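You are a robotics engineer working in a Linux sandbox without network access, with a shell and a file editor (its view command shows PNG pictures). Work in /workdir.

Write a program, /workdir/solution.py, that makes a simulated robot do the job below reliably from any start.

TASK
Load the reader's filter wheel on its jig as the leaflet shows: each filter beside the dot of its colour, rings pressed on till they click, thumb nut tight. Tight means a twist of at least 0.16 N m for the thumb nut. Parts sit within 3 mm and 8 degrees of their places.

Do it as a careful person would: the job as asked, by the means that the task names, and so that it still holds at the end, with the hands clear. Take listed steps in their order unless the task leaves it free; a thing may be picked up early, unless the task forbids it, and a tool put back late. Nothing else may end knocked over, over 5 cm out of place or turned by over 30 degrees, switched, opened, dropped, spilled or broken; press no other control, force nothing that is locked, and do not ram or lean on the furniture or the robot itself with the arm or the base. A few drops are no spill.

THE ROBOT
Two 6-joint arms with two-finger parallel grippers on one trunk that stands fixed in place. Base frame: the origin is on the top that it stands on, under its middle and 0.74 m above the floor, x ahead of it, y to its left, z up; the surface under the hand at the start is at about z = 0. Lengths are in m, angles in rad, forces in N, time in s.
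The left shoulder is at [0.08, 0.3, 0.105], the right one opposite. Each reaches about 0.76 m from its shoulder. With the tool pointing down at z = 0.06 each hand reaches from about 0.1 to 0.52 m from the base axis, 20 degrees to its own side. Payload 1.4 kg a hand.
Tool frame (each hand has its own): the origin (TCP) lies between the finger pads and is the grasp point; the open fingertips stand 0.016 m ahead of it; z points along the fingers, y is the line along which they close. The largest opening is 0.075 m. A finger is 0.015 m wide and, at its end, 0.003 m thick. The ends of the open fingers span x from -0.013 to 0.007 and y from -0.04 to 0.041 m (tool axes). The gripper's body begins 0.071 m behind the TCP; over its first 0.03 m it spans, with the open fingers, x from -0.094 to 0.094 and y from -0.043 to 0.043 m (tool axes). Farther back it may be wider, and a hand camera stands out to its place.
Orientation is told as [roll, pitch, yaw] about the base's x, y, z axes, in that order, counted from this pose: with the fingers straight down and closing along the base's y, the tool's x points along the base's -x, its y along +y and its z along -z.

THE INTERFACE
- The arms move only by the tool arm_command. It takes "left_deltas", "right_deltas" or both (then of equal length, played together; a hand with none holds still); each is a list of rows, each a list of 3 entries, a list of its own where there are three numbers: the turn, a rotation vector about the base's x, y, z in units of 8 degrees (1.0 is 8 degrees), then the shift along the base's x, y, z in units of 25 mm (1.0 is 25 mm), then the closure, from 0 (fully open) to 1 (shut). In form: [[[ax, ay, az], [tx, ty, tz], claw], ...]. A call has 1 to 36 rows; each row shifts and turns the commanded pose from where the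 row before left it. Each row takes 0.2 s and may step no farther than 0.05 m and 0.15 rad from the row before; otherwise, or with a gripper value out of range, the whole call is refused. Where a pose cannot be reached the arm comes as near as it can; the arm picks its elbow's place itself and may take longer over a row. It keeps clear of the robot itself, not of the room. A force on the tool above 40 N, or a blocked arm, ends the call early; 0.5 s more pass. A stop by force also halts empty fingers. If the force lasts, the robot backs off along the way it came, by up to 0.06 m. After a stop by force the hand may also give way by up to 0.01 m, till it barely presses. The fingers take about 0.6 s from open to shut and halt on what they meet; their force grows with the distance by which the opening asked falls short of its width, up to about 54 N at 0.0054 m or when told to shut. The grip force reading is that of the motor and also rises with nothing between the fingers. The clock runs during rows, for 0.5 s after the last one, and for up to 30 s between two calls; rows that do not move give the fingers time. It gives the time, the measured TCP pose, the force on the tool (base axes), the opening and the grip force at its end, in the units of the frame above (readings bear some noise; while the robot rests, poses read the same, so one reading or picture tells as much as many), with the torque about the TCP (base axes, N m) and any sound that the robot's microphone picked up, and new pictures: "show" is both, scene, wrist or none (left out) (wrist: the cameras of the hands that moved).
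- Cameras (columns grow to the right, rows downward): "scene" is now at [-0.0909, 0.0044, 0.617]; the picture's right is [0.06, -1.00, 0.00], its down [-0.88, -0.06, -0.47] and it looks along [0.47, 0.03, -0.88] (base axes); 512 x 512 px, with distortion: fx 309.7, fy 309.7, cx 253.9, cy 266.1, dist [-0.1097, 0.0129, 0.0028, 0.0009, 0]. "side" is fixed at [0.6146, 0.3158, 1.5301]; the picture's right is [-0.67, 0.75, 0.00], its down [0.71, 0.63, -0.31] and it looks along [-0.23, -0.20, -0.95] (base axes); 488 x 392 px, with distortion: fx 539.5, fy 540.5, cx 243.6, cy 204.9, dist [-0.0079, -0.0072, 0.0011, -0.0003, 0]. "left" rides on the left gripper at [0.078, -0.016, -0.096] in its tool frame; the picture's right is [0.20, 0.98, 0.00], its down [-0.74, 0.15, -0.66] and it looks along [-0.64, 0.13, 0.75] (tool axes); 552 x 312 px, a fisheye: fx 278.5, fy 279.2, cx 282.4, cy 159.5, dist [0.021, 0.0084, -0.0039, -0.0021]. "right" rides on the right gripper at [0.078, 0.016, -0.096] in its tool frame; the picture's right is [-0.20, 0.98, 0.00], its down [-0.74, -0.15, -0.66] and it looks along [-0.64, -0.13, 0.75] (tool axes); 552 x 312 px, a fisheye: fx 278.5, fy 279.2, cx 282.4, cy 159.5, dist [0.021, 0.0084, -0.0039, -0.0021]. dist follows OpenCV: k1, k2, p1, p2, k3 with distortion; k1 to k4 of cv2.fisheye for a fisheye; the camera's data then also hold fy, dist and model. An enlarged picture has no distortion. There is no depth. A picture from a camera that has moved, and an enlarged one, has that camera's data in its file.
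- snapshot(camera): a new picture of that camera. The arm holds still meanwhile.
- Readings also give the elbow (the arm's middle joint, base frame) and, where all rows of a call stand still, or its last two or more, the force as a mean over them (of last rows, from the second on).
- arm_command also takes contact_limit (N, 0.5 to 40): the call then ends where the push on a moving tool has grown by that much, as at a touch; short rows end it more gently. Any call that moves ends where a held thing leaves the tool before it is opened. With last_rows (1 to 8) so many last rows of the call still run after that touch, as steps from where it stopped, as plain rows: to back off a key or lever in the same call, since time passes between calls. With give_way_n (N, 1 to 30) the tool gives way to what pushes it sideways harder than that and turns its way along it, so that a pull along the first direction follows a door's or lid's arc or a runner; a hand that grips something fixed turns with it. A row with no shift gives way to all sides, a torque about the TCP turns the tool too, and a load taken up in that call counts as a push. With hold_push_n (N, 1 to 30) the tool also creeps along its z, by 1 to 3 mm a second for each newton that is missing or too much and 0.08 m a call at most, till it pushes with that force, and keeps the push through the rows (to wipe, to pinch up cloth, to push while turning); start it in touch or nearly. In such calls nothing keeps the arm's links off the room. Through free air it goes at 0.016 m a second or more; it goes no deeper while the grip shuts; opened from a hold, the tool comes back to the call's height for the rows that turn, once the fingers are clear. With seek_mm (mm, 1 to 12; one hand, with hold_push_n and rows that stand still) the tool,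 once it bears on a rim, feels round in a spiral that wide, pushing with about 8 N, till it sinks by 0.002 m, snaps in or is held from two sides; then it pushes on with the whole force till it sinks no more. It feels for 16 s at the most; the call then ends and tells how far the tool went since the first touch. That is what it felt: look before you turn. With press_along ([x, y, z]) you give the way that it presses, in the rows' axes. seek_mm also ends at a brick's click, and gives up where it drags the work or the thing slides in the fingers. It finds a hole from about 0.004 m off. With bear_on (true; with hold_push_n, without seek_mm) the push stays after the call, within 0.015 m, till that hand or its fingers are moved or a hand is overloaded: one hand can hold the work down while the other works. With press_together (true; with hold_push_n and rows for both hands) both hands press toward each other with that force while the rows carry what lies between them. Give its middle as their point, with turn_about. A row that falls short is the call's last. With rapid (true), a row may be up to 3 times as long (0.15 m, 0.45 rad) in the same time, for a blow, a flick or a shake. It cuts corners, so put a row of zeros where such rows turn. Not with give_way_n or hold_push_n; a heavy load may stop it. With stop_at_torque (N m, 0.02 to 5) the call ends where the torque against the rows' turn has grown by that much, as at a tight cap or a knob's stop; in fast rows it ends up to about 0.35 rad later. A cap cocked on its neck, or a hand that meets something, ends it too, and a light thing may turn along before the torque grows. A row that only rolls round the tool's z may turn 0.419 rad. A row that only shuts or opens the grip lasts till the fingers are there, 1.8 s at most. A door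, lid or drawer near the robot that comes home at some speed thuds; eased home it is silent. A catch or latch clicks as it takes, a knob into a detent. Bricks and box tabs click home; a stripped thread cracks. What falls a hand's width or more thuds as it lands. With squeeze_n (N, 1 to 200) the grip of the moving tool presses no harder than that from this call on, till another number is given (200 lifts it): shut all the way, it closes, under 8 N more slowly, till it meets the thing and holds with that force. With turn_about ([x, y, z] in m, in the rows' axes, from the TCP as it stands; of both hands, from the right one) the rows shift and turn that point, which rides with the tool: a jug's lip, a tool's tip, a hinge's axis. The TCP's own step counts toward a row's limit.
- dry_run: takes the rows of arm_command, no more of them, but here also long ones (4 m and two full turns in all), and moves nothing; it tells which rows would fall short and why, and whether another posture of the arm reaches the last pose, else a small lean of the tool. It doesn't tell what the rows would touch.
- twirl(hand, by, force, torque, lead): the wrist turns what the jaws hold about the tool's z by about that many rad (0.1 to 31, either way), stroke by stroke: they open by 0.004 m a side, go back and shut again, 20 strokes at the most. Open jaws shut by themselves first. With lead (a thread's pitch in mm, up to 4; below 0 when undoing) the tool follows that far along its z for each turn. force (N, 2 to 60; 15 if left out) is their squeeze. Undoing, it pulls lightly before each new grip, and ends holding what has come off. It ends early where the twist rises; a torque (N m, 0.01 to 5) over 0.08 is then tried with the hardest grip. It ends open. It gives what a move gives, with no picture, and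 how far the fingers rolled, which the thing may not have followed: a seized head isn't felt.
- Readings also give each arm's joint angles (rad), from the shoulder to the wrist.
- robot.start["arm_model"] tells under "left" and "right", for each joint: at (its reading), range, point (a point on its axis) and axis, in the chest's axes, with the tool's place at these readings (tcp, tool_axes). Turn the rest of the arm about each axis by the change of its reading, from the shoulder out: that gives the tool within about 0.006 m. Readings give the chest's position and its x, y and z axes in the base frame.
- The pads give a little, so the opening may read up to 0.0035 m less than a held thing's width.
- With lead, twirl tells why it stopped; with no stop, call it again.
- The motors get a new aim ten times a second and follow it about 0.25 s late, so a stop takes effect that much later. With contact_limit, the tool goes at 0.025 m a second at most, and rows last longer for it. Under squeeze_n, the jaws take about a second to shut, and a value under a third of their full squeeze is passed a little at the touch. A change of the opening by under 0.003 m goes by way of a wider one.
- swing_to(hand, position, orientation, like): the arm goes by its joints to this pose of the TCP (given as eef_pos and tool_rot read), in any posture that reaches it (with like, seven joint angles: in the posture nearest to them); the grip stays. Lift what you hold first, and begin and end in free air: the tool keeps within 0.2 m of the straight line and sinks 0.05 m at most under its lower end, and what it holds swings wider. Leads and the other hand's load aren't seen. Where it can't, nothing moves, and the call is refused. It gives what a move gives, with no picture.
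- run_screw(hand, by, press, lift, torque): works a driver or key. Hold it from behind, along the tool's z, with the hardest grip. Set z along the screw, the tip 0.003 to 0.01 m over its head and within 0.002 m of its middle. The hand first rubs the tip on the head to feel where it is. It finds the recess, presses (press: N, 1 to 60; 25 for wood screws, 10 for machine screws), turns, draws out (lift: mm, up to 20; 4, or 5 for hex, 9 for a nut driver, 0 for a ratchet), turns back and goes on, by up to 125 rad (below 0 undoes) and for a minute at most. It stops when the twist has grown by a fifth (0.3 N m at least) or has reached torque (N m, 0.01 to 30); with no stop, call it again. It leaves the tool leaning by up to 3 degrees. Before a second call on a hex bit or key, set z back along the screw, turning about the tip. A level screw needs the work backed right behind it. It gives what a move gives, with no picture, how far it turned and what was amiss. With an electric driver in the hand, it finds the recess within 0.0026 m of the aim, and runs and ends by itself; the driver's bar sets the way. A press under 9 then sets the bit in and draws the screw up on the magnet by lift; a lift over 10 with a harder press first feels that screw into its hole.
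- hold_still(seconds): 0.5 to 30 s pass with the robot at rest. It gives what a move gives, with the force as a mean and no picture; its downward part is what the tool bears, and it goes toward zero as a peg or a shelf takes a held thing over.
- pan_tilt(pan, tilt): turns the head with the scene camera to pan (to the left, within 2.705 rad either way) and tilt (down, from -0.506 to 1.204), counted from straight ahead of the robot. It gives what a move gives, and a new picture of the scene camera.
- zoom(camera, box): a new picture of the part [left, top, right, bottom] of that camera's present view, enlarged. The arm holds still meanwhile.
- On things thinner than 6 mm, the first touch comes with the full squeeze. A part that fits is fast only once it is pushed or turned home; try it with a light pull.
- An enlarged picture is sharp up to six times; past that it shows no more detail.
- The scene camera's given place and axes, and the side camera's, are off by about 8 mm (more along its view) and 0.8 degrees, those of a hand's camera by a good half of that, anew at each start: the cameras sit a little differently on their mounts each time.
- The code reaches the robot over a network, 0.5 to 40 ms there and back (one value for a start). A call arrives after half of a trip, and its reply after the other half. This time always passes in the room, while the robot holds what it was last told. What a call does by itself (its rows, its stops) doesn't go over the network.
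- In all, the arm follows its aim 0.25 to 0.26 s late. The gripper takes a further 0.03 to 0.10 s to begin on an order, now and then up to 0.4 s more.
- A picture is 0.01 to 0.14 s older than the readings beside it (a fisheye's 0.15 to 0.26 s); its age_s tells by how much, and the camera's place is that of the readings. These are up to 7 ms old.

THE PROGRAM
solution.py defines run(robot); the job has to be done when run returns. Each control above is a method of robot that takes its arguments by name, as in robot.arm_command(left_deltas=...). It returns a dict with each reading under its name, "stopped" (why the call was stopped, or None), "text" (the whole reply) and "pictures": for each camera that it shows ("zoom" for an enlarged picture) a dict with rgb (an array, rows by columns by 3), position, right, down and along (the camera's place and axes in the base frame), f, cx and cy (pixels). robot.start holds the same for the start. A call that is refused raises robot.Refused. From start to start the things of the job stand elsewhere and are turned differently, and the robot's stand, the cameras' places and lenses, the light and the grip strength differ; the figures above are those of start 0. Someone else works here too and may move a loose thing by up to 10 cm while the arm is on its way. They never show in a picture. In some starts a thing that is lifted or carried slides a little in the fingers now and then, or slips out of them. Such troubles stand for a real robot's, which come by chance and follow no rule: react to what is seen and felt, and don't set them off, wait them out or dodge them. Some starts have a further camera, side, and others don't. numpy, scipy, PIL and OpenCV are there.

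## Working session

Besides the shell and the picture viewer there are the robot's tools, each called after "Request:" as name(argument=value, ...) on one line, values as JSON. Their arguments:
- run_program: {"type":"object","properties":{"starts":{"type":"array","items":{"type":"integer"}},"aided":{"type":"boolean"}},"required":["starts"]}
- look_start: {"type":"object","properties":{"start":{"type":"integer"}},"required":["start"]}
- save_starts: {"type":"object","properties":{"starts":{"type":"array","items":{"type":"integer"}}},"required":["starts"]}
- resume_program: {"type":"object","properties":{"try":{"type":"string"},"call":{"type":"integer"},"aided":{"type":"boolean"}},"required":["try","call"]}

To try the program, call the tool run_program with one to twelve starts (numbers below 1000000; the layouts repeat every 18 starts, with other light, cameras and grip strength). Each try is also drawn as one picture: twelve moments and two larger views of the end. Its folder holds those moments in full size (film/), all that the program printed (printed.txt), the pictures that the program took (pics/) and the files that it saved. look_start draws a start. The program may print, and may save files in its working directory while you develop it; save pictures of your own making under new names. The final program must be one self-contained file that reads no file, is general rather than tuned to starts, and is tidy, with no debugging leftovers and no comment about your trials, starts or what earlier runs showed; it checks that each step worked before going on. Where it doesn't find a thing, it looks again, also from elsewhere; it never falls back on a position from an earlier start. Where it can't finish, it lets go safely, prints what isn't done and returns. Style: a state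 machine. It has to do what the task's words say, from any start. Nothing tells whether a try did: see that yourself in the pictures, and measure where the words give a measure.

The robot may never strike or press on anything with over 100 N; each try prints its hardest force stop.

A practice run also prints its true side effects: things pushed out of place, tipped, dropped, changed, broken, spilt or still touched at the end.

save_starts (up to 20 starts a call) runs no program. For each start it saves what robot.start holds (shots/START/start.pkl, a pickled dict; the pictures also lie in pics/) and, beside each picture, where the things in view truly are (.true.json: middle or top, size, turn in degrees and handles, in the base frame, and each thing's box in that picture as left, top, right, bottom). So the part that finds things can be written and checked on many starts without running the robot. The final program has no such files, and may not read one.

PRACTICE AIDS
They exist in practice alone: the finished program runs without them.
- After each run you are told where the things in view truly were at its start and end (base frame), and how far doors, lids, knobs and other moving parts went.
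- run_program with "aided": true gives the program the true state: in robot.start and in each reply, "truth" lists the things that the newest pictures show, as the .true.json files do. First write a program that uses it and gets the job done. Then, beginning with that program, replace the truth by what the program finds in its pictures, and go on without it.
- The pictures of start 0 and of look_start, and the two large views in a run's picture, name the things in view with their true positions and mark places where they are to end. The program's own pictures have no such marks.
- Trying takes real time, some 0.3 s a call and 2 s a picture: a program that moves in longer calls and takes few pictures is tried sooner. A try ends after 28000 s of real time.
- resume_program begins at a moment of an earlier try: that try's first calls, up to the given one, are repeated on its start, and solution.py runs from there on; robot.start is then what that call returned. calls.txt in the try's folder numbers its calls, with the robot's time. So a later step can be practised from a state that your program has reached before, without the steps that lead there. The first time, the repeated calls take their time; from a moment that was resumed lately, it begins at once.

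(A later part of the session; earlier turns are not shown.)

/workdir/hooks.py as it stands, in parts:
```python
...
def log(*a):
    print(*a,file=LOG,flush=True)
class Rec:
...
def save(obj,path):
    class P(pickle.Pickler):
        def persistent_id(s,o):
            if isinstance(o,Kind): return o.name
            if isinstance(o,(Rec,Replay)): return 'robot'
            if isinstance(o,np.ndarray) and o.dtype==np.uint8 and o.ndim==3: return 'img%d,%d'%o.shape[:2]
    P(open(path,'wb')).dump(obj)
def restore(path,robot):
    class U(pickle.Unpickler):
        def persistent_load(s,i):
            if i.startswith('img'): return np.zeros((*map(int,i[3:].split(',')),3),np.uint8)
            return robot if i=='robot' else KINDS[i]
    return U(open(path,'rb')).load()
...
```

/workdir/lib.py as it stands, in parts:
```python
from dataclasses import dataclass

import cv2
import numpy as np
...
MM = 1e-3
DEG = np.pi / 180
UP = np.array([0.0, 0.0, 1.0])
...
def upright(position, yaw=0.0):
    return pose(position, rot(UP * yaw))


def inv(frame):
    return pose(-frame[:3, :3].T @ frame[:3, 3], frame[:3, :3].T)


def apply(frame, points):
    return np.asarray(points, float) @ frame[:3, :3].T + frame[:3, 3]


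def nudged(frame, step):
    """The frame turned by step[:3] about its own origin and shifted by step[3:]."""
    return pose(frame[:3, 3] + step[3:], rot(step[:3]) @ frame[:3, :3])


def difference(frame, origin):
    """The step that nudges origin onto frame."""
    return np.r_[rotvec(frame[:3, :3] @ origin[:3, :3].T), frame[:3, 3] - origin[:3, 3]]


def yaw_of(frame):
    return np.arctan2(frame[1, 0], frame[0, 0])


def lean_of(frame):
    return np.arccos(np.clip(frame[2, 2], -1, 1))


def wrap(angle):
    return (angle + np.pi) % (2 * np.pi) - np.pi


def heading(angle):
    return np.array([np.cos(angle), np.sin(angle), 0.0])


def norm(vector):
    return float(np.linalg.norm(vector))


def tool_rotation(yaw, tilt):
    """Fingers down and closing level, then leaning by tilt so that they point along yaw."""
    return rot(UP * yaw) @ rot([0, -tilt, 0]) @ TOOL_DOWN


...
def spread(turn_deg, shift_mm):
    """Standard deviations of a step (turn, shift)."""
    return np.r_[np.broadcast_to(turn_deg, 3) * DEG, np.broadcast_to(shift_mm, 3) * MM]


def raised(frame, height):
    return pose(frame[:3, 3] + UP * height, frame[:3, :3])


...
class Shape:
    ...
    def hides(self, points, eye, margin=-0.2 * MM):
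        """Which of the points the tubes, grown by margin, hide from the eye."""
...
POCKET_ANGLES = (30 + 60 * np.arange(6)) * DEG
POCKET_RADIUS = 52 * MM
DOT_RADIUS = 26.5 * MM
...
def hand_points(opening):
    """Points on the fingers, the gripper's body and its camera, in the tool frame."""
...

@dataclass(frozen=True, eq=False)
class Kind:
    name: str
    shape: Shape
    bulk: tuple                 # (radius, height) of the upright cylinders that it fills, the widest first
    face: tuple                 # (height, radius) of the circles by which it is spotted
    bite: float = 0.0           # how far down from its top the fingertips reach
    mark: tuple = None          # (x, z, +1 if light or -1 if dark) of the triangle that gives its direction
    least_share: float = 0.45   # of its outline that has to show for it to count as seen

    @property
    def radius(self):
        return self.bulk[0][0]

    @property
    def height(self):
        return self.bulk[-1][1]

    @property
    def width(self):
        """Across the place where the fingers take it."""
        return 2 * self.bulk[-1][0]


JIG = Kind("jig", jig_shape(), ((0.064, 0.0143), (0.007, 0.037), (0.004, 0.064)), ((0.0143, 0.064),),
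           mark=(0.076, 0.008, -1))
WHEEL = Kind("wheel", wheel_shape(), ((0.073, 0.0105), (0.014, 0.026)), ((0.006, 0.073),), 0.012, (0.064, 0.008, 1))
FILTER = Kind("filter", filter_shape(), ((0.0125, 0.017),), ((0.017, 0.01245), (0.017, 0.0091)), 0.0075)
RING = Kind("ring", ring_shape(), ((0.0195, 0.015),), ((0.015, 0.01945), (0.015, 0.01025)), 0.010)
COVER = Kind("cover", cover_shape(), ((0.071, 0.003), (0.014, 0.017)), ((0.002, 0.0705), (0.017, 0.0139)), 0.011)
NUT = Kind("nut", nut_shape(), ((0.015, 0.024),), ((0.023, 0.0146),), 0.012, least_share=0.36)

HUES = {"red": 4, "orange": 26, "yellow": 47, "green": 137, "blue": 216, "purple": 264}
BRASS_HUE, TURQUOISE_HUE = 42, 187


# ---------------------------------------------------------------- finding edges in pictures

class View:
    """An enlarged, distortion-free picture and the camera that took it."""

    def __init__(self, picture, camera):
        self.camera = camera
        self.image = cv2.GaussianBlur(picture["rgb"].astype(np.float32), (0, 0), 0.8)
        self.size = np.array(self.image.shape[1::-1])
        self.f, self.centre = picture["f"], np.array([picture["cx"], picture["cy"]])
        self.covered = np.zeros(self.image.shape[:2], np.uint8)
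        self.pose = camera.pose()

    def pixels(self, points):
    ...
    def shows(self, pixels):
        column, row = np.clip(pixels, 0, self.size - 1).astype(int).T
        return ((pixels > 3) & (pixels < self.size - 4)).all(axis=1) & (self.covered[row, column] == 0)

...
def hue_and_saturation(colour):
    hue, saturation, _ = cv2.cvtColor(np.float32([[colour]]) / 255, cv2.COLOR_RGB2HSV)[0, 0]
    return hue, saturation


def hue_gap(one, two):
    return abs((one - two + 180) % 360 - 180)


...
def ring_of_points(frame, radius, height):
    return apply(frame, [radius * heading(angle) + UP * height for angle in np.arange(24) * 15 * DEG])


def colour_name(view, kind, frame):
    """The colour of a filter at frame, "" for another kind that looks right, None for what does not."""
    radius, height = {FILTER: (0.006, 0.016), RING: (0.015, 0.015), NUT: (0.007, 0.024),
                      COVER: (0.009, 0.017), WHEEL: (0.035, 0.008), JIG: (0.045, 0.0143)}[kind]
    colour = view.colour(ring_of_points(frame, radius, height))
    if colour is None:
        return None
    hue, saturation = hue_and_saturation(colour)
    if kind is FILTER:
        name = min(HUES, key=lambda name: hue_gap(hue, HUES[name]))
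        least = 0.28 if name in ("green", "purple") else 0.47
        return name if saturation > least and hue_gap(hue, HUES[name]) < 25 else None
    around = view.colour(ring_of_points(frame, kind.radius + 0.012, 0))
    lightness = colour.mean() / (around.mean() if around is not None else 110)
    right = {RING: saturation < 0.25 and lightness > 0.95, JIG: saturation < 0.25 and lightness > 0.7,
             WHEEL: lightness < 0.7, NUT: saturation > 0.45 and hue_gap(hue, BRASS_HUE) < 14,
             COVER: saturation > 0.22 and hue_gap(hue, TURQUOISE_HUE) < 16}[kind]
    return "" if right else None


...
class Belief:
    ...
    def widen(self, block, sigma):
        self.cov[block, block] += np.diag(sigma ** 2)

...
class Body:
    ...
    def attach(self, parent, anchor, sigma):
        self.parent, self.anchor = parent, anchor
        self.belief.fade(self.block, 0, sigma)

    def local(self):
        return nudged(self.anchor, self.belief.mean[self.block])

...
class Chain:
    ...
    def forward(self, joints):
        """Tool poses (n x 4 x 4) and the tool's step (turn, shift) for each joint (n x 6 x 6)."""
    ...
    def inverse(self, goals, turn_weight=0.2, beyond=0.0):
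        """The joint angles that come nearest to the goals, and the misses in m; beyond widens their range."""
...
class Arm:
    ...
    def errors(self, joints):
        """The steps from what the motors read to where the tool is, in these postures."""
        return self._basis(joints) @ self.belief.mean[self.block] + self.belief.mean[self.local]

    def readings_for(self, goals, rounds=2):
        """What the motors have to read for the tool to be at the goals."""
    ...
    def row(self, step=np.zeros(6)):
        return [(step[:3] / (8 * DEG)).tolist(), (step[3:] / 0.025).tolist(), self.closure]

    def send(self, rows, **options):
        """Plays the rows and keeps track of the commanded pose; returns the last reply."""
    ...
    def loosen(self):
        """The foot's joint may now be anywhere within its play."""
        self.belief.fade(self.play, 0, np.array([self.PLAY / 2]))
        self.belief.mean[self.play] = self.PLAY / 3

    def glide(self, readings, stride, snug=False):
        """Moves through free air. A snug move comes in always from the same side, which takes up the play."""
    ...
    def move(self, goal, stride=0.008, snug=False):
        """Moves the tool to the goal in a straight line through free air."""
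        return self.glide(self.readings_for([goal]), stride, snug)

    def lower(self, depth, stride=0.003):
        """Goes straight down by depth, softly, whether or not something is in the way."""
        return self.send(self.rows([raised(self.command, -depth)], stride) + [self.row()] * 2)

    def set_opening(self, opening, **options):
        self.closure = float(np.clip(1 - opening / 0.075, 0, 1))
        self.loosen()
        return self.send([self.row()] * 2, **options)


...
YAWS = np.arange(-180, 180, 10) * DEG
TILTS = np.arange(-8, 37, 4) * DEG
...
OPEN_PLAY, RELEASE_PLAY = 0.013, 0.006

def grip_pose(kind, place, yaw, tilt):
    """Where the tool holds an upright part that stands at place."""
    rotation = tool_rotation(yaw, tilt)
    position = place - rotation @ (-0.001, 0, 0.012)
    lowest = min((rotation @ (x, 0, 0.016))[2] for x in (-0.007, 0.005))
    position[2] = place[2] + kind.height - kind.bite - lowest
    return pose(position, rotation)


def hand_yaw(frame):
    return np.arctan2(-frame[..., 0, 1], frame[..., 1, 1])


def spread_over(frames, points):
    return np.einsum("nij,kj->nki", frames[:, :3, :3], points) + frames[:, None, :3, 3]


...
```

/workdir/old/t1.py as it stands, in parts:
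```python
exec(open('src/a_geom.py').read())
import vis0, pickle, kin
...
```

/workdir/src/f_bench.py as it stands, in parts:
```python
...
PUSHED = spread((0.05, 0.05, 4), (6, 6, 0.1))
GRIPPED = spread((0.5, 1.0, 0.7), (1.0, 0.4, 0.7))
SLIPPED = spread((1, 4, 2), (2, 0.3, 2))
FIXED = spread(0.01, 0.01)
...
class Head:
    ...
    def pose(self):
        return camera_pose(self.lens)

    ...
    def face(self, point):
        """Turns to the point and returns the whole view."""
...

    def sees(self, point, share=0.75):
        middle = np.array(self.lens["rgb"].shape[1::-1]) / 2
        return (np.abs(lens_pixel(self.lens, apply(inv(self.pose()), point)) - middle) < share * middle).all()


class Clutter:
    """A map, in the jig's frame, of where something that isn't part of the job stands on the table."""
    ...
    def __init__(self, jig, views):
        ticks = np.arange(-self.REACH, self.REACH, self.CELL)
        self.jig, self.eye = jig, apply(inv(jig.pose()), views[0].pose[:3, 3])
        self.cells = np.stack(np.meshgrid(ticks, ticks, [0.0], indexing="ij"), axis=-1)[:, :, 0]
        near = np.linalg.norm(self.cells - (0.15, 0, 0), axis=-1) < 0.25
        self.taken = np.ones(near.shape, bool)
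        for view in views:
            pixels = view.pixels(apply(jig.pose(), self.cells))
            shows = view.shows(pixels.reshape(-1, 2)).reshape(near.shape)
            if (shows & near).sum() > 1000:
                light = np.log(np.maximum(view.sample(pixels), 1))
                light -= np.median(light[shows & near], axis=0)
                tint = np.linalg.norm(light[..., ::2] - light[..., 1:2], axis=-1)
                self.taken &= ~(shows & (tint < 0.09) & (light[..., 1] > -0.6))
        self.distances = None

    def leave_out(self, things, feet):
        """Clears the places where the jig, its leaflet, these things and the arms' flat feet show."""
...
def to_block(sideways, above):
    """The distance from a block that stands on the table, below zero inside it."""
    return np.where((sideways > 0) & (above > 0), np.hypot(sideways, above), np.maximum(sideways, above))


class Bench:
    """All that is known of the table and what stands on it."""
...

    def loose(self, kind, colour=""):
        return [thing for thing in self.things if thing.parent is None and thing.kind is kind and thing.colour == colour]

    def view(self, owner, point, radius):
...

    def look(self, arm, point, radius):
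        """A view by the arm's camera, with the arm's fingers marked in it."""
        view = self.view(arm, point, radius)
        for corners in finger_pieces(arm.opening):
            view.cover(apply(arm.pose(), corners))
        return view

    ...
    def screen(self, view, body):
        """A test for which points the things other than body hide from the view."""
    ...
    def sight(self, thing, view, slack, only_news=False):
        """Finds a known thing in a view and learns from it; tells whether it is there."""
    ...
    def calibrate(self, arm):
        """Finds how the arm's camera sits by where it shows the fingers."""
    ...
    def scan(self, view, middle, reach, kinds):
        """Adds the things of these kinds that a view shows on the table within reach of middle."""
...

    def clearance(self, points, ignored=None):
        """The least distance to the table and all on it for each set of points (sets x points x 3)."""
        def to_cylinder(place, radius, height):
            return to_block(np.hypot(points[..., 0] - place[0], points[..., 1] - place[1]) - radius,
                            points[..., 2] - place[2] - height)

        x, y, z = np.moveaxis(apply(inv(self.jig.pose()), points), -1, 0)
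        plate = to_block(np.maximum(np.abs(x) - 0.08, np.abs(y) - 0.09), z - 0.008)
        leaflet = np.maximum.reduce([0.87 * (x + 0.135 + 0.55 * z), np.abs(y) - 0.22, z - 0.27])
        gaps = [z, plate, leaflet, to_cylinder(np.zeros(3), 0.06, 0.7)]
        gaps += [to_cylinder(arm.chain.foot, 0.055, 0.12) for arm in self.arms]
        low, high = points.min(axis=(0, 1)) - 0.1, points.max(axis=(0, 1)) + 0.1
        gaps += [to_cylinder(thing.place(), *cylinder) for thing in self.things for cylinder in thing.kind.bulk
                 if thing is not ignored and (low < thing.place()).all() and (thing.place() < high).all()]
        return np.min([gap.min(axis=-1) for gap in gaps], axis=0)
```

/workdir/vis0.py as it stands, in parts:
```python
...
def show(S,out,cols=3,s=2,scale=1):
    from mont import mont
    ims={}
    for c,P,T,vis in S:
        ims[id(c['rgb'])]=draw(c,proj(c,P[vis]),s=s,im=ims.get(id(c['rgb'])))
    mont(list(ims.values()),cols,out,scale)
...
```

```bash
cd /workdir && python3 - <<'EOF'
p='src/a_geom.py'; s=open(p).read()
s=s.replace("from dataclasses import dataclass\n","from dataclasses import dataclass\nfrom enum import Enum, auto\n")
open(p,'w').write(s)

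p='src/c_vision.py'; s=open(p).read()
s=s.replace("        self.pose = camera.pose()\n","        self.mount, self.pose = camera.base(), camera.pose()\n")
s=s.replace('''def colour_name(view, kind, frame):''','''def hue_name(colour):
    """The name of a filter's or a dot's colour; None for any other."""
    hue, saturation = hue_and_saturation(colour)
    name = min(HUES, key=lambda name: hue_gap(hue, HUES[name]))
    least = 0.28 if name in ("green", "purple") else 0.47
    return name if saturation > least and hue_gap(hue, HUES[name]) < 25 else None


def dot_name(view, frame, angle):
    """The colour of the dot at this angle on a wheel at frame, None if it doesn't show."""
    points = ring_of_points(pose(DOT_RADIUS * heading(angle)), 0.003, 0.0085)
    points = points[~WHEEL.shape.hides(points, apply(inv(frame), view.pose[:3, 3]), 0.4 * MM)]
    colour = view.colour(apply(frame, points)) if len(points) > 6 else None
    return None if colour is None else hue_name(colour)


def colour_name(view, kind, frame):''')
s=s.replace('''    hue, saturation = hue_and_saturation(colour)
    if kind is FILTER:
        name = min(HUES, key=lambda name: hue_gap(hue, HUES[name]))
        least = 0.28 if name in ("green", "purple") else 0.47
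        return name if saturation > least and hue_gap(hue, HUES[name]) < 25 else None
''','''    if kind is FILTER:
        return hue_name(colour)
    hue, saturation = hue_and_saturation(colour)
''')
open(p,'w').write(s)

p='src/f_bench.py'; s=open(p).read()
s=s.replace('''        for view in views:
            pixels = view.pixels(apply(jig.pose(), self.cells))
''','''        for view in views:
            view.pose = view.mount @ view.camera.local()
            pixels = view.pixels(apply(jig.pose(), self.cells))
''')
s=s.replace('''    def look(self, arm, point, radius):''','''    def gaze(self, point, radius):
        """A view by the head's camera."""
        if not self.head.sees(point):
            self.head.face(point)
        return self.view(self.head, point, radius)

    def look(self, arm, point, radius):''')
s=s.replace("def sees(self, point, share=0.75):","def sees(self, point):").replace("< share * middle","< middle / 2")
s=s.replace('''    def clearance(self, points, ignored=None):
        """The least distance to the table and all on it for each set of points (sets x points x 3)."""
''','''    def refresh(self, view, middle, reach):
        """Brings what is known of the loose parts within reach of middle up to date."""
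        for thing in self.loose():
            if norm((thing.place() - middle)[:2]) < reach + thing.kind.radius and self.in_plain_sight(thing, view):
                if not self.sight(thing, view, PUSHED):
                    self.things.remove(thing)
        self.scan(view, middle, reach + 0.03, PARTS)

    def in_plain_sight(self, thing, view):
        points = ring_of_points(thing.pose(), thing.kind.radius, thing.kind.bulk[0][1])
        return (view.shows(view.pixels(points)) & ~self.screen(view, thing)(points)).mean() > 0.85

    def clearance(self, points, ignored=None, table=True):
        """The least distance to the table and the known things on it for each set of points (sets x points x 3)."""
''')
old=s[s.index("        x, y, z = np.moveaxis(apply(inv(self.jig.pose())"):s.index("        low, high = points.min(axis=(0, 1))")]
new='''        gaps = [to_cylinder(np.zeros(3), 0.06, 0.7), points[..., 2] + (0 if table else 1)]
        for arm in self.arms:
            sideways = (np.abs(points - arm.chain.foot)[..., :2] - (0.035, 0.1)).max(axis=-1)
            gaps += [to_cylinder(arm.chain.foot, 0.055, 0.12), to_block(sideways, points[..., 2] - 0.005)]
        if self.jig is not None:
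            x, y, z = np.moveaxis(apply(inv(self.jig.pose()), points), -1, 0)
            plate = to_block(np.maximum(np.abs(x) - 0.08, np.abs(y) - 0.09), z - 0.008)
            leaflet = np.maximum.reduce([0.87 * (x + 0.135 + 0.55 * z), np.abs(y) - 0.22, z - 0.27])
            gaps += [plate, leaflet]
'''
s=s.replace(old,new)
s+='''
    def elbow_room(self, points):
        """The same for all that isn't known by name; till that is mapped, it may be anywhere."""
        gaps = points[..., 2] - Clutter.HEIGHT if self.clutter is None else self.clutter.gaps(points)
        return gaps.min(axis=-1)
'''
s=s.replace('''    def loose(self, kind, colour=""):
        return [thing for thing in self.things if thing.parent is None and thing.kind is kind and thing.colour == colour]
''','''    def loose(self, kind=None, colour=""):
        """The parts of that kind and colour, or all parts, that are known to stand about."""
        return [thing for thing in self.things if thing.parent is None
                and (thing.kind in PARTS if kind is None else thing.kind is kind and thing.colour == colour)]
''')
open(p,'w').write(s)

p='src/b_shapes.py'; s=open(p).read()
s=s.replace("least_share=0.36)\n","least_share=0.36)\nPARTS = (WHEEL, COVER, FILTER, RING, NUT)\n")
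open(p,'w').write(s)

p='src/g_plan.py'; s=open(p).read()
s=s[:s.index("@dataclass\nclass Plan")]+'''@dataclass
class Plan:
    """One way to move a part: with which arm, and how the hand stands as it takes it and lets it go."""

    cost: float
    arm: Arm
    tilt: float
    pick_yaw: float
    put_yaw: float
    halt: np.ndarray = None     # where on the table it goes, if it has to be taken anew from there


class Planner:
    def __init__(self, bench):
        self.bench = bench

    def costs(self, arm, frames, lift, opening, thing):
        """How awkward each tool pose is, with the way straight up from it; infinite if it won't do."""
        above = frames.copy()
        above[:, 2, 3] += lift
        cost = np.full(len(frames), np.inf)
        if norm(frames[0, :3, 3] - arm.chain.foot) > 0.66:
            return cost
        readings = arm.readings_for(np.concatenate([frames, above]), 1)
        joints, miss = arm.chain.inverse(readings)
        room = np.minimum(joints - arm.chain.low, arm.chain.high - joints).min(axis=1).reshape(2, -1).min(axis=0)
        good = (miss.reshape(2, -1) < 0.3 * MM).all(axis=0)
        if good.any():
            points = spread_over(frames[good], hand_points(opening))
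            high = points[..., 2].mean(axis=0) > points[..., 2].min() + 0.008
            tips = self.bench.clearance(points[:, ~high], thing) if not high.all() else np.full(good.sum(), 1.0)
            rest = self.bench.clearance(points[:, high], thing)
            twist = np.abs(wrap(hand_yaw(frames[good]) - arm.chain.azimuth(frames[good, :3, 3])))
            cost[good] = (np.where((tips > 0.4 * MM) & (rest > 2.5 * MM), 0, np.inf) + 0.25 * twist
                          + 3 * MM / np.clip(rest, MM, 12 * MM) + 25 * np.maximum(0.22 - room[good], 0) ** 2
                          + 60 * np.maximum(0.025 - self.bench.elbow_room(points), 0))
        return cost

    def grips(self, arm, thing, place, lift=APPROACH, play=OPEN_PLAY):
        """The cost of holding the thing at place, by yaw and tilt."""
        frames = np.array([grip_pose(thing.kind, place, yaw, tilt) for yaw in YAWS for tilt in TILTS])
        return self.costs(arm, frames, lift, thing.kind.width + play, thing).reshape(len(YAWS), len(TILTS))

    def strokes(self, arm, nut, place):
        """The cost of beginning a clockwise stroke on the nut at place, and its length, by yaw and tilt."""
        costs = self.grips(arm, nut, place, 0.012)
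        lengths = np.cumprod([np.roll(costs, count, axis=0) < 2 for count in range(15)], axis=0).sum(axis=0) - 1
        return np.where(lengths > 3, costs + 0.15 * (14 - lengths), np.inf), lengths * (YAWS[1] - YAWS[0])

    def fittings(self, arm, thing, seat):
        """The cost of holding the thing as it goes on its seat, by yaw and tilt."""
        if thing.kind is NUT:
            return self.strokes(arm, thing, seat[:3, 3])[0]
        return self.grips(arm, thing, seat[:3, 3], FITS[thing.kind].hover, RELEASE_PLAY)

    @staticmethod
    def pair(arm, picks, puts, turn):
        """The best plan from the two tables of costs; turn is by how much the part has to turn, if it matters."""
        total = picks[:, None] + puts[None] + 1.2 * np.abs(TILTS)
        if turn is not None:
            total[np.abs(wrap(YAWS - YAWS[:, None] - turn)) > 5.01 * DEG] = np.inf
        pick, put, tilt = np.unravel_index(total.argmin(), total.shape)
        return Plan(total.min(), arm, TILTS[tilt], YAWS[pick], YAWS[put])

    def direct(self, thing, seat, picks, puts):
        """The best plan to take the thing to its seat with one grip, given each arm's tables of costs."""
        turn = wrap(yaw_of(seat) - yaw_of(thing.pose())) if thing.kind.mark else None
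        return min((self.pair(arm, picks[arm], puts[arm], turn) for arm in picks), key=lambda plan: plan.cost)

    def free_places(self, thing, arms):
        """Places on the table with room for the thing and a hand, the handiest for the arms first."""
        bench = self.bench
        places = np.stack(np.meshgrid(np.arange(0.1, 0.6, 0.02), np.arange(-0.8, 0.8, 0.02), [0.0]), axis=-1).reshape(-1, 1, 3)
        room = np.minimum(bench.clearance(places, thing, table=False), bench.elbow_room(places) - 0.05) - thing.kind.radius
        places, room = places[room > 0.012, 0], room[room > 0.012]
        bother = 0.2 * np.linalg.norm(places - thing.place(), axis=1) - 3 * np.minimum(room, 0.04)
        for arm in arms:
            bother += np.abs(np.linalg.norm(places - arm.chain.foot, axis=1) - 0.3) ** 2 * 5
        chosen = []
        for place in places[np.argsort(bother)[:150]]:
            if all(norm(place - other) > 0.05 for other in chosen):
                chosen.append(place)
        return chosen[:3]

    def indirect(self, thing, seat, picks, puts):
        """The first half of the best plan to take the thing to its seat by way of a halt on the table."""
        best = Plan(np.inf, None, 0, 0, 0)
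        for first in (arm for arm in picks if np.isfinite(picks[arm]).any()):
            for second in (arm for arm in puts if np.isfinite(puts[arm]).any()):
                for place in self.free_places(thing, (first, second)):
                    there = {arm: self.grips(arm, thing, place) for arm in {first, second}}
                    for turn in YAWS if thing.kind.mark else [None]:
                        yaw = yaw_of(thing.pose()) + (turn or 0)
                        plan = self.pair(first, picks[first], there[first], turn)
                        plan.cost += self.pair(second, there[second], puts[second], turn and yaw_of(seat) - yaw).cost
                        plan.halt = upright(place, yaw)
                        best = min(best, plan, key=lambda plan: plan.cost)
        return best

    def way(self, arm, goal, load=None):
        """Readings along a clear way through the air to the goal, or as near to it as the joints allow."""
        points = hand_points(max(arm.opening, 0.03))
        if load is not None:
            points = np.vstack([points, ring_of_points(load.local(), load.kind.radius, 0)])
        here, best = arm.pose(), None
        for rise in (0, 0.025, 0.05, 0.08, 0.12, 0.17):
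            top = min(here[2, 3], goal[2, 3]) + rise
            stops = [raised(frame, max(top - frame[2, 3], 0)) for frame in (here, goal)] + [goal]
            joints = np.vstack([arm.joints, arm.chain.inverse(arm.readings_for(stops), 0.02)[0]])
            joints = np.vstack([np.linspace(one, two, int(np.abs(two - one).max() / 0.07) + 2)[1:]
                                for one, two in zip(joints, joints[1:])])
            readings = arm.chain.forward(joints)[0]
            frames = np.array([here] + [nudged(reading, error) for reading, error in zip(readings, arm.errors(joints))])
            swept = spread_over(frames, points)
            gaps = np.minimum(self.bench.clearance(swept, load), self.bench.elbow_room(swept))
            wanted = np.minimum(*(gaps[end] + 0.25 * np.linalg.norm((frames - frames[end])[:, :2, 3], axis=1) for end in (0, -1)))
            spare = (gaps - np.minimum(wanted, 0.031) + MM).min()
            if best is None or spare > best[0]:
                best = spare, readings
            if spare >= 0:
                break
        return best[1]
'''
s=s.replace("turn and yaw_of(seat) - yaw).cost","None if turn is None else yaw_of(seat) - yaw).cost")
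s=s.replace('''def grip_pose(kind''','''@dataclass(frozen=True)
class Fit:
    """How a kind of part goes on. The wheel's seat is on the jig, that of all others on the wheel."""

    seat: float                 # the height of its seat there
    hover: float                # how far above the seat it is clear of everything
    gate: float                 # how far above the seat it is about to meet what it fits
    view: float                 # the radius of the view that shows it and what it goes on


FITS = {WHEEL: Fit(0.0143, 0.057, 0.027, 0.12), FILTER: Fit(0.003, 0.03, 0.0115, 0.065), RING: Fit(0.008, 0.03, 0.016, 0.065),
        COVER: Fit(0.0256, 0.033, 0.027, 0.09), NUT: Fit(0.0426, 0.02, 0.01, 0.09)}


def grip_pose(kind''',1)
open(p,'w').write(s)
EOF
cat > src/h_job.py <<'EOF'
# ---------------------------------------------------------------- the job

LOOKOUT = 0.07                  # the hand first looks at a part from this height above its grip
ASIDE = 100 * DEG               # how far an idle arm swings out
MOST_ROUNDS = 10                # times that a part is fetched for one step
NUT_SQUEEZE, NUT_TWIST = 35, 0.35
MOST_STROKES = 45


class State(Enum):
    SURVEY = auto()
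    CHOOSE = auto()
    SEARCH = auto()
    READ_DOTS = auto()
    APPROACH = auto()
    GRIP = auto()
    CARRY = auto()
    ALIGN = auto()
    INSERT = auto()
    PRESS = auto()
    START_NUT = auto()
    TURN_NUT = auto()
    RELEASE = auto()
    SET_DOWN = auto()
    RECOVER = auto()
    FINISH = auto()
    END = auto()


@dataclass(eq=False)
class Step:
    kind: Kind
    pocket: int = None
    colour: str = ""
    done: bool = False

    @property
    def seat(self):
        """Where its part belongs, on the jig or the wheel."""
        offset = 0 if self.pocket is None else POCKET_RADIUS * heading(POCKET_ANGLES[self.pocket])
        return pose(offset + UP * FITS[self.kind].seat)

    @property
    def name(self):
        where = "" if self.pocket is None else f" at pocket {self.pocket + 1}"
        return f"{self.colour} {self.kind.name}{where}".strip()


class Job:
    """The state machine. Each state is the method of its name, which returns the next state."""

    def __init__(self, robot):
        self.robot, self.bench = robot, Bench(robot)
        self.planner = Planner(self.bench)
        self.steps = [Step(WHEEL), *(Step(kind, pocket) for kind in (FILTER, RING) for pocket in range(6)), Step(COVER), Step(NUT)]
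        self.step = self.part = self.plan = self.wheel = None
        self.rounds = self.searches = self.misfits = self.strokes = 0

    def run(self):
        state = State.SURVEY
        while state is not State.END:
            try:
                state = getattr(self, state.name.lower())()
            except self.robot.Refused:
                state = State.END if state is State.FINISH else State.FINISH if state is State.RECOVER else State.RECOVER
        undone = [step.name for step in self.waiting]
        print("Not done: " + ", ".join(undone) if undone else "The filter wheel is loaded.")

    # ------------------------------------------------------------ what is at hand

    @property
    def waiting(self):
        return [step for step in self.steps if not step.done]

    @property
    def arm(self):
        return self.plan.arm

    @property
    def base(self):
        return self.wheel or self.bench.jig

    def seat(self, step=None):
        return self.base.pose() @ (step or self.step).seat

    def holding(self):
        return self.part is not None and self.part.parent is self.arm and self.arm.opening > self.part.kind.width - 0.007

    def all_found(self):
        """Whether every part that is still needed is known to stand somewhere."""
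        names = {kind: [thing.colour for thing in self.bench.loose() if thing.kind is kind] for kind in PARTS}
        found = {kind: len(set(names[kind]) if kind is FILTER else names[kind]) for kind in PARTS}
        return all(found[kind] >= sum(step.kind is kind for step in self.waiting) for kind in PARTS)

    def hand_for(self, frame):
        """Where the tool has to be for the part in it to stand at frame."""
        hand = frame @ inv(self.part.local())
        if self.part.kind.mark:
            return hand
        return frame @ upright((0, 0, 0), self.plan.put_yaw - hand_yaw(hand)) @ inv(self.part.local())

    def offset(self):
        """How far the part is from its seat."""
        return self.part.place() - self.seat()[:3, 3]

    # ------------------------------------------------------------ moving about and looking round

    def travel(self, arm, goal, snug=True):
        load = self.part if self.part is not None and self.part.parent is arm else None
        return arm.glide(self.planner.way(arm, goal, load), 0.035, snug)

    def park(self, arm, swing=ASIDE):
        """Takes the arm up and out of the way: to its own side, or straight ahead."""
        azimuth = swing * np.sign(arm.chain.foot[1])
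        goal = pose(arm.chain.foot + (0.37 if swing else 0.3) * heading(azimuth) + 0.21 * UP, tool_rotation(azimuth, 30 * DEG))
        if norm(arm.place() - goal[:3, 3]) > 0.04:
            self.travel(arm, goal, snug=False)

    def make_way(self, arm):
        for other in self.bench.arms:
            if other is not arm:
                self.park(other)

    def panorama(self):
        return [self.bench.head.face(np.array([0.25, y, 0])) for y in (-0.45, 0.45, 0)]

    def lookouts(self, places, radius):
        """Rounds of views of the places: the head's with the arms aside and ahead, then a hand's of each."""
        bench = self.bench
        for swing in (ASIDE, 0):
            for arm in bench.arms:
                self.park(arm, swing)
            yield [(bench.gaze(place, radius), place) for place in places]
        for place in places:
            arm = min(bench.arms, key=lambda arm: norm(place - arm.chain.foot))
            azimuth, distance = arm.chain.azimuth(place), norm((place - arm.chain.foot)[:2])
            reach = np.clip(distance - 0.12, 0.15, 0.36)
            self.make_way(arm)
            self.travel(arm, pose(arm.chain.foot + reach * heading(azimuth) + 0.17 * UP,
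                                  tool_rotation(azimuth, np.interp(distance, (0.2, 0.55), (0, 28 * DEG)))), snug=False)
            yield [(bench.look(arm, place, radius), place)]

    def find(self, kinds, middle, enough):
        """Scans the table round middle for these kinds till enough() holds; tells whether it does."""
        places = [middle * (1, 1, 0) + (x, y, 0) for y in (0, -0.28, 0.28) for x in (0.07, -0.18)]
        for views in self.lookouts(places, 0.2):
            for view, place in views:
                view.pose = view.mount @ view.camera.local()
                self.bench.scan(view, place, 0.2, kinds)
            if enough():
                return True
        return False

    # ------------------------------------------------------------ finding and choosing

    def survey(self):
        bench, eye = self.bench, self.bench.head.pose()
        ahead = np.array([0.36, 0.45 * eye[1, 2] / eye[0, 2], 0])
        views = self.panorama()
        for arm in bench.arms:
            bench.calibrate(arm)
            self.park(arm)
        views += self.panorama()
        if not self.find([JIG], ahead, lambda: bench.loose(JIG)):
            return State.FINISH
        bench.jig = bench.loose(JIG)[0]
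        bench.sight(bench.jig, bench.gaze(bench.jig.place(), 0.13), PUSHED)
        self.find(PARTS, bench.jig.place(), self.all_found)
        bench.clutter = Clutter(bench.jig, views)
        bench.clutter.leave_out(bench.things, [arm.chain.foot for arm in bench.arms])
        return State.CHOOSE

    def search(self):
        self.searches += 1
        for thing in self.bench.loose():
            self.bench.things.remove(thing)
        self.find(PARTS, self.bench.jig.place(), self.all_found)
        return State.CHOOSE

    def read_dots(self):
        """Gives each pocket the colour of its dot."""
        bench, wheel, names = self.bench, self.wheel, [None] * 6
        for [(view, _)] in self.lookouts([wheel.place()], 0.085):
            if bench.sight(wheel, view, FIXED):
                names = [dot_name(view, wheel.pose(), angle) or name for angle, name in zip(POCKET_ANGLES, names)]
            unseen = set(HUES) - set(names)
            if len(unseen) == names.count(None) <= 1:
                for step in self.steps:
                    if step.kind is FILTER:
                        step.colour = names[step.pocket] or unseen.pop()
                return State.CHOOSE
        return State.FINISH

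    def choose(self):
        """Of the steps that are due, picks the one that is easiest to do, its part and the grip."""
        bench, planner = self.bench, self.planner
        self.rounds += 1
        if not self.waiting or self.rounds > MOST_ROUNDS:
            return State.FINISH
        kind = self.waiting[0].kind
        if kind is FILTER and not self.waiting[0].colour:
            return State.READ_DOTS
        choices = [(step, thing) for step in self.waiting if step.kind is kind for thing in bench.loose(kind, step.colour)]
        picks, puts = {}, {}
        for step, thing in choices:
            if thing not in picks:
                picks[thing] = {arm: planner.grips(arm, thing, thing.place()) for arm in bench.arms}
            if step not in puts:
                puts[step] = {arm: planner.fittings(arm, thing, self.seat(step)) for arm in bench.arms}
        options = [(planner.direct(thing, self.seat(step), picks[thing], puts[step]), step, thing) for step, thing in choices]
        options.sort(key=lambda option: option[0].cost)
        if options and options[0][0].cost > 4:
            for step, thing in {thing: (step, thing) for _, step, thing in options[::-1]}.values():
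                options.append((planner.indirect(thing, self.seat(step), picks[thing], puts[step]), step, thing))
            options.sort(key=lambda option: option[0].cost)
        if not options or options[0][0].cost == np.inf:
            return State.SEARCH if self.searches < 3 else State.FINISH
        self.plan, self.step, self.part = options[0]
        self.misfits = 0
        return State.APPROACH

    # ------------------------------------------------------------ fetching a part

    def grip_place(self):
        return grip_pose(self.part.kind, self.part.place(), self.plan.pick_yaw, self.plan.tilt)

    def approach(self):
        """Goes above the part and sees that it is there and that the fingers have room round it."""
        bench, arm, part, plan = self.bench, self.arm, self.part, self.plan
        self.make_way(arm)
        arm.closure = 1 - (part.kind.width + OPEN_PLAY) / 0.075
        if part.kind is WHEEL and plan.halt is None:
            # The wheel hides most of the jig from the hand that holds it, so that hand looks at the jig first.
            self.travel(arm, raised(grip_pose(WHEEL, self.seat()[:3, 3], plan.put_yaw, plan.tilt), FITS[WHEEL].hover))
            bench.sight(bench.jig, bench.look(arm, self.seat()[:3, 3], 0.12), PUSHED)
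        if not self.travel(arm, raised(self.grip_place(), LOOKOUT)):
            return State.RECOVER
        place = part.place()
        view = bench.look(arm, place, 0.12)
        if not bench.sight(part, view, PUSHED):
            bench.things.remove(part)
        bench.refresh(view, place, 0.08)
        if part not in bench.things or not self.planner.allows(arm, part, self.grip_place()):
            return State.CHOOSE
        if not self.travel(arm, raised(self.grip_place(), APPROACH)):
            return State.RECOVER
        if not bench.sight(part, bench.look(arm, part.place() + 0.01 * UP, part.kind.radius + 0.015), PUSHED):
            return State.RECOVER
        return State.GRIP

    def grip(self):
        bench, arm, part = self.bench, self.arm, self.part
        goal, kind = self.grip_place(), part.kind
        for _ in range(3):
            if not arm.move(goal):
                return State.RECOVER
            miss = norm(arm.place() - goal[:3, 3])
            if not 2 * MM < miss < 5 * MM:
                break
        if miss > 3 * MM:
            return State.RECOVER
        arm.set_opening(0)
        if not -5 * MM < arm.opening - kind.width < 2 * MM:
            return State.RECOVER
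        held = inv(arm.pose()) @ part.pose()
        held[1, 3] -= apply(held, UP * (kind.height - kind.bite / 2))[1]
        part.attach(arm, held, GRIPPED)
        arm.move(raised(arm.pose(), APPROACH))
        if not self.holding():
            return State.RECOVER
        if not bench.sight(part, bench.look(arm, part.place() + 0.01 * UP, kind.radius + 0.01), SLIPPED):
            return State.SET_DOWN
        return State.CARRY if self.plan.halt is None else State.SET_DOWN

    def carry(self):
        goal = self.hand_for(raised(self.seat(), FITS[self.part.kind].hover))
        return State.ALIGN if self.travel(self.arm, goal) and self.holding() else State.RECOVER

    # ------------------------------------------------------------ fitting it

    def inspect(self):
        """Looks at the part in the hand and at what it goes on; tells whether both show."""
        bench, part = self.bench, self.part
        view = bench.look(self.arm, part.place() + 0.005 * UP, FITS[part.kind].view)
        return bench.sight(part, view, SLIPPED, only_news=True) & bench.sight(self.base, view, FIXED)

    def align(self):
        """Brings the part down to its gate, right above its seat."""
        fit, arm = FITS[self.part.kind], self.arm
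        stops = [((0, 0, fit.gate), 0.6 * MM)]
        if self.part.kind is WHEEL and self.offset()[2] > fit.gate + 0.01:
            # The stud passes the flat side of the wheel's bore first.
            stops[:0] = [((MM, 0, fit.hover), MM), ((MM, 0, fit.gate), 3 * MM)]
        seen = self.inspect()
        for aim, tolerance in stops:
            for _ in range(6):
                goal = self.seat() @ pose(aim)
                miss = self.part.place() - goal[:3, 3]
                if seen and norm(miss[:2]) < tolerance and abs(miss[2]) < 3 * MM:
                    break
                if not arm.move(self.hand_for(goal), snug=True) or not self.holding():
                    return State.RECOVER
                seen = self.inspect()
            if norm(miss[:2]) > 2 * tolerance:
                return State.SET_DOWN
        return State.START_NUT if self.part.kind is NUT else State.INSERT

    def insert(self):
        """Lowers the part bit by bit. Where it lags behind, it has met a rim, and the hand feels for the hole."""
        arm, felt = self.arm, False
        aim = self.offset()[2]
        while aim > MM:
            depth = aim + 0.5 * MM if aim < 0.013 else 0.009
            arm.lower(depth)
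            aim -= depth
            if not self.holding():
                return State.RECOVER
            if self.offset()[2] - max(aim, 0) > 4 * MM:
                if felt:
                    return self.misfit()
                arm.send([arm.row()] * 2, hold_push_n=8, seek_mm=3, press_along=[0, 0, -1])
                felt, aim = True, self.offset()[2]
        self.inspect()
        if self.offset()[2] > 4 * MM or norm(self.offset()[:2]) > 2.5 * MM:
            return self.misfit()
        return State.PRESS if self.part.kind is RING else State.RELEASE

    def misfit(self):
        """Lifts the part off again, to try anew from above or with another grip."""
        self.misfits += 1
        self.arm.move(raised(self.arm.pose(), max(FITS[self.part.kind].gate - self.offset()[2], 0)), 0.004)
        return State.RECOVER if not self.holding() else State.ALIGN if self.misfits < 3 else State.SET_DOWN

    def press(self):
        """Presses a ring till it clicks."""
        arm = self.arm
        for push in (8, 16, 24):
            if "snap" in arm.heard:
                break
            arm.send([arm.row()] * 8, hold_push_n=push, press_along=[0, 0, -1])
        return State.RELEASE if "snap" in arm.heard else self.misfit()

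    def stroke(self, angle, pace=7 * DEG, **options):
        """Turns the hand clockwise about the stud; tells whether the twist stopped it."""
        arm, axis = self.arm, pose(self.part.place())
        turns = np.linspace(0, -angle, int(angle / pace) + 2)
        readings = arm.readings_for([axis @ upright((0, 0, 0), turn) @ inv(axis) @ arm.pose() for turn in turns])
        rows = [arm.row(difference(after, before)) for before, after in zip(readings, readings[1:])]
        return "torque" in (arm.send(rows + [arm.row()] * 2, stop_at_torque=NUT_TWIST, **options)["stopped"] or "")

    def start_nut(self):
        """Sets the nut on the stud, gives it its first stroke, and tries it with a light pull."""
        arm, nut = self.arm, self.part
        lengths = self.planner.strokes(arm, nut, self.seat()[:3, 3])[1]
        length = lengths[np.abs(wrap(YAWS - self.plan.put_yaw)).argmin(), np.abs(TILTS - self.plan.tilt).argmin()]
        arm.lower(self.offset()[2] - 0.005)
        self.stroke(max(length, 40 * DEG), hold_push_n=3, press_along=[0, 0, -1])
        height = self.offset()[2]
        arm.lower(-0.007)
        if not self.holding():
            return State.RECOVER
        if self.offset()[2] - height > 4 * MM:
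            self.misfits += 1
            return State.CARRY if self.misfits < 4 else State.SET_DOWN
        arm.lower(0.007)
        self.let_go(pose(UP * (FITS[NUT].seat + height)))
        self.strokes = 0
        return State.TURN_NUT

    def turn_nut(self):
        """Takes the nut anew and turns it by a stroke. It is tight when it stands on its seat and bears the twist."""
        bench, arm, nut = self.bench, self.arm, self.part
        self.strokes += 1
        costs, lengths = self.planner.strokes(arm, nut, self.seat()[:3, 3])
        if self.strokes > MOST_STROKES or costs.min() == np.inf:
            return State.FINISH
        best = np.unravel_index((costs + 0.5 * np.abs(TILTS - self.plan.tilt)).argmin(), costs.shape)
        tilt, back = TILTS[best[1]], (YAWS[best[0]] - hand_yaw(arm.pose()) + 1) % (2 * np.pi) - 1
        yaws = hand_yaw(arm.pose()) + np.linspace(0, back, 12)
        tilts = np.linspace(self.plan.tilt, tilt, 12)
        arm.glide(arm.readings_for([grip_pose(NUT, nut.place(), *angles) for angles in zip(yaws, tilts)]), 0.035)
        self.plan.tilt = tilt
        bench.belief.widen(nut.block, spread(0, (0, 0, 0.5)))
        view = bench.look(arm, nut.place() + 0.005 * UP, FITS[NUT].view)
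        bench.sight(self.base, view, FIXED)
        if not bench.sight(nut, view, SLIPPED):
            self.rounds += 1
            return State.TURN_NUT if self.rounds % 3 else State.RECOVER
        if norm(arm.place() - grip_pose(NUT, nut.place(), yaws[-1], tilt)[:3, 3]) > 2 * MM:
            arm.move(grip_pose(NUT, nut.place(), yaws[-1], tilt))
        arm.set_opening(0, squeeze_n=NUT_SQUEEZE)
        self.step.done = self.stroke(lengths[best]) and self.offset()[2] < 2 * MM and self.bears_twist()
        arm.set_opening(NUT.width + OPEN_PLAY)
        return State.FINISH if self.step.done else State.TURN_NUT

    def bears_twist(self):
        """Turns on in small steps; tells whether the twist, read at rest, reaches what is wanted."""
        arm, axis = self.arm, pose(self.part.place())
        for _ in range(10):
            before, after = arm.readings_for([arm.pose(), axis @ upright((0, 0, 0), -2 * DEG) @ inv(axis) @ arm.pose()])
            if arm.send([arm.row(difference(after, before))] + [arm.row()] * 2)[f"{arm.side}_ft_torque"][2] > NUT_TWIST:
                return True
        return False

    def let_go(self, seat):
        self.arm.set_opening(self.part.kind.width + (OPEN_PLAY if self.part.kind is NUT else RELEASE_PLAY))
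        self.part.attach(self.base, seat, spread((0.3, 0.3, 1), (0.3, 0.3, 0.5)))

    def release(self):
        """Lets go, and sees that the part sits where it belongs."""
        bench, arm, part = self.bench, self.arm, self.part
        self.let_go(self.step.seat)
        for height in (0.03, 0.015, 0.015):
            self.travel(arm, raised(arm.pose(), height), snug=False)
            view = bench.look(arm, part.place() + 0.005 * UP, FITS[part.kind].view)
            bench.sight(self.base, view, FIXED)
            if bench.sight(part, view, PUSHED if part.kind is WHEEL else SLIPPED) and norm(self.offset()) < 2.5 * MM:
                self.step.done, self.rounds, self.searches = True, 0, 0
                self.wheel = self.wheel or part
                return State.CHOOSE
        return State.RECOVER

    # ------------------------------------------------------------ when it doesn't go straight

    def set_down(self):
        """Stands the part on the table, at its planned halt or any free place, to take it anew."""
        arm, part, plan = self.arm, self.part, self.plan
        if plan.halt is None:
            for place in self.planner.free_places(part, [arm]):
                costs = self.planner.grips(arm, part, place)[:, np.abs(TILTS - plan.tilt).argmin()]
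                if costs.min() < np.inf:
                    plan.put_yaw = YAWS[costs.argmin()]
                    plan.halt = upright(place, yaw_of(part.pose()) + plan.put_yaw - hand_yaw(arm.pose()))
                    break
            else:
                return State.FINISH
        if not self.travel(arm, self.hand_for(raised(plan.halt, APPROACH))) or not self.holding():
            return State.RECOVER
        self.bench.sight(part, self.bench.look(arm, part.place(), part.kind.radius + 0.02), SLIPPED, only_news=True)
        arm.move(self.hand_for(raised(plan.halt, 0.006)))
        arm.lower(part.place()[2] + 2 * MM)
        arm.set_opening(part.kind.width + OPEN_PLAY)
        part.attach(None, upright(part.place() * (1, 1, 0), yaw_of(part.pose())), PUSHED)
        self.travel(arm, raised(arm.pose(), APPROACH), snug=False)
        return State.CHOOSE

    def recover(self):
        """Backs off. A part that isn't in the hand as it should be is looked for anew."""
        if self.plan is None:
            return State.FINISH
        arm, part = self.arm, self.part
        self.rounds += 1
        if not self.holding():
            arm.set_opening(part.kind.width + OPEN_PLAY)
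            if part in self.bench.things and not self.step.done:
                self.bench.things.remove(part)
        self.travel(arm, raised(arm.pose(), 0.04), snug=False)
        if self.rounds > MOST_ROUNDS:
            return State.FINISH
        return State.SET_DOWN if self.holding() else State.SEARCH

    def finish(self):
        """Lets go of whatever is still held, on what lies below it, and takes both hands clear."""
        if self.plan is not None:
            arm = self.arm
            if self.holding():
                arm.send(arm.rows([raised(arm.command, -self.part.place()[2])], 0.004), contact_limit=12)
                self.part.attach(None, self.part.pose(), PUSHED)
            arm.set_opening(max(arm.opening, self.part.kind.width + OPEN_PLAY))
            self.travel(arm, raised(arm.pose(), 0.04), snug=False)
        for arm in self.bench.arms:
            self.park(arm)
        return State.END


def run(robot):
    Job(robot).run()
EOF
python3 - <<'EOF'
p='/workdir/src/g_plan.py'; s=open(p).read()
s=s.replace('''    def strokes(self, arm, nut, place):''','''    def allows(self, arm, thing, grip):
        return self.costs(arm, grip[None], APPROACH, thing.kind.width + OPEN_PLAY, thing)[0] < np.inf

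    def strokes(self, arm, nut, place):''')
open(p,'w').write(s)
p='/workdir/src/e_arm.py'; s=open(p).read()
s=s.replace('''        self.closure = float(np.clip(1 - opening / 0.075, 0, 1))
        self.loosen()
''','''        self.closure, self.heard = float(np.clip(1 - opening / 0.075, 0, 1)), ""
        self.loosen()
''')
open(p,'w').write(s)
EOF
python3 build.py && python3 -c "import lib"
cat >> hooks.py <<'EOF'
import lib as _lib
SAVE_STATES=('choose',)
def _wrap(name):
    f=getattr(Job,name)
    def g(s):
        if name in SAVE_STATES and not isinstance(s.robot,Replay): save(s,f'ck{Rec.count}.pkl')
        t0=time.process_time(); log(f'=== [{Rec.count}] {name.upper()}',s.step.name if s.step and name not in('choose','search') else '')
        r=f(s)
        if name=='choose' and r is State.APPROACH:
            p=s.plan; log('PLAN',s.step.name,'<-',s.part.name,s.part.place()*1e3,p.arm.side,'cost %.2f tilt %.0f pick %.0f put %.0f'%(p.cost,p.tilt/DEG,p.pick_yaw/DEG,p.put_yaw/DEG),'' if p.halt is None else ('HALT',p.halt[:3,3]*1e3,yaw_of(p.halt)/DEG),'cpu %.1f'%(time.process_time()-t0))
        if name in('survey','search'):
            for t in s.bench.things:
                if t.parent is None: log('FOUND',t.name,t.place()*1e3,round(yaw_of(t.pose())/DEG,1))
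            if name=='survey' and s.bench.clutter: cv2.imwrite('clutter.png',((s.bench.clutter.distances<0)*255).astype(np.uint8))
        if name=='read_dots': log('DOTS',[x.colour for x in s.steps if x.kind is FILTER])
        if name in('align','insert','release','start_nut','turn_nut'): log('  OFFSET',s.offset()*1e3)
        log('   ->',r.name)
        return r
    setattr(Job,name,g)
for _s in State:
    if _s is not State.END: _wrap(_s.name.lower())
_inspect=Job.inspect
def inspect(s):
    r=_inspect(s); log('  OFF',r,s.offset()*1e3,'lean %.1f'%(lean_of(s.part.pose())/DEG),'held',s.part.local()[:3,3]*1e3); return r
Job.inspect=inspect
def resume(robot,run,n,state='CHOOSE'):
    robot=Rec(robot); robot.n=Rec.count=n; job=restore(f'/workdir/runs/{run}/ck{n}.pkl',robot); job.run(State[state]); return job
EOF
sed -i 's/    def run(self):\n        state = State.SURVEY//' src/h_job.py
python3 - <<'EOF'
p='/workdir/src/h_job.py'; s=open(p).read()
s=s.replace("    def run(self):\n        state = State.SURVEY\n","    def run(self, state=State.SURVEY):\n")
open(p,'w').write(s)
EOF
python3 build.py
cat > dev.py <<'EOF'
import sys
sys.path.insert(0,'/workdir')
from hooks import *
def run(robot):
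    Job(Rec(robot)).run()
EOF
cat > solution.py <<'EOF'
import sys
sys.path.insert(0,'/workdir')
from hooks import *
def run(robot):
    j=Job(Rec(robot)); j.survey(); save(j,'job.pkl'); print(len(j.bench.things),'things')
EOF
python3 -c "import solution"
```

```text
(no output)
```

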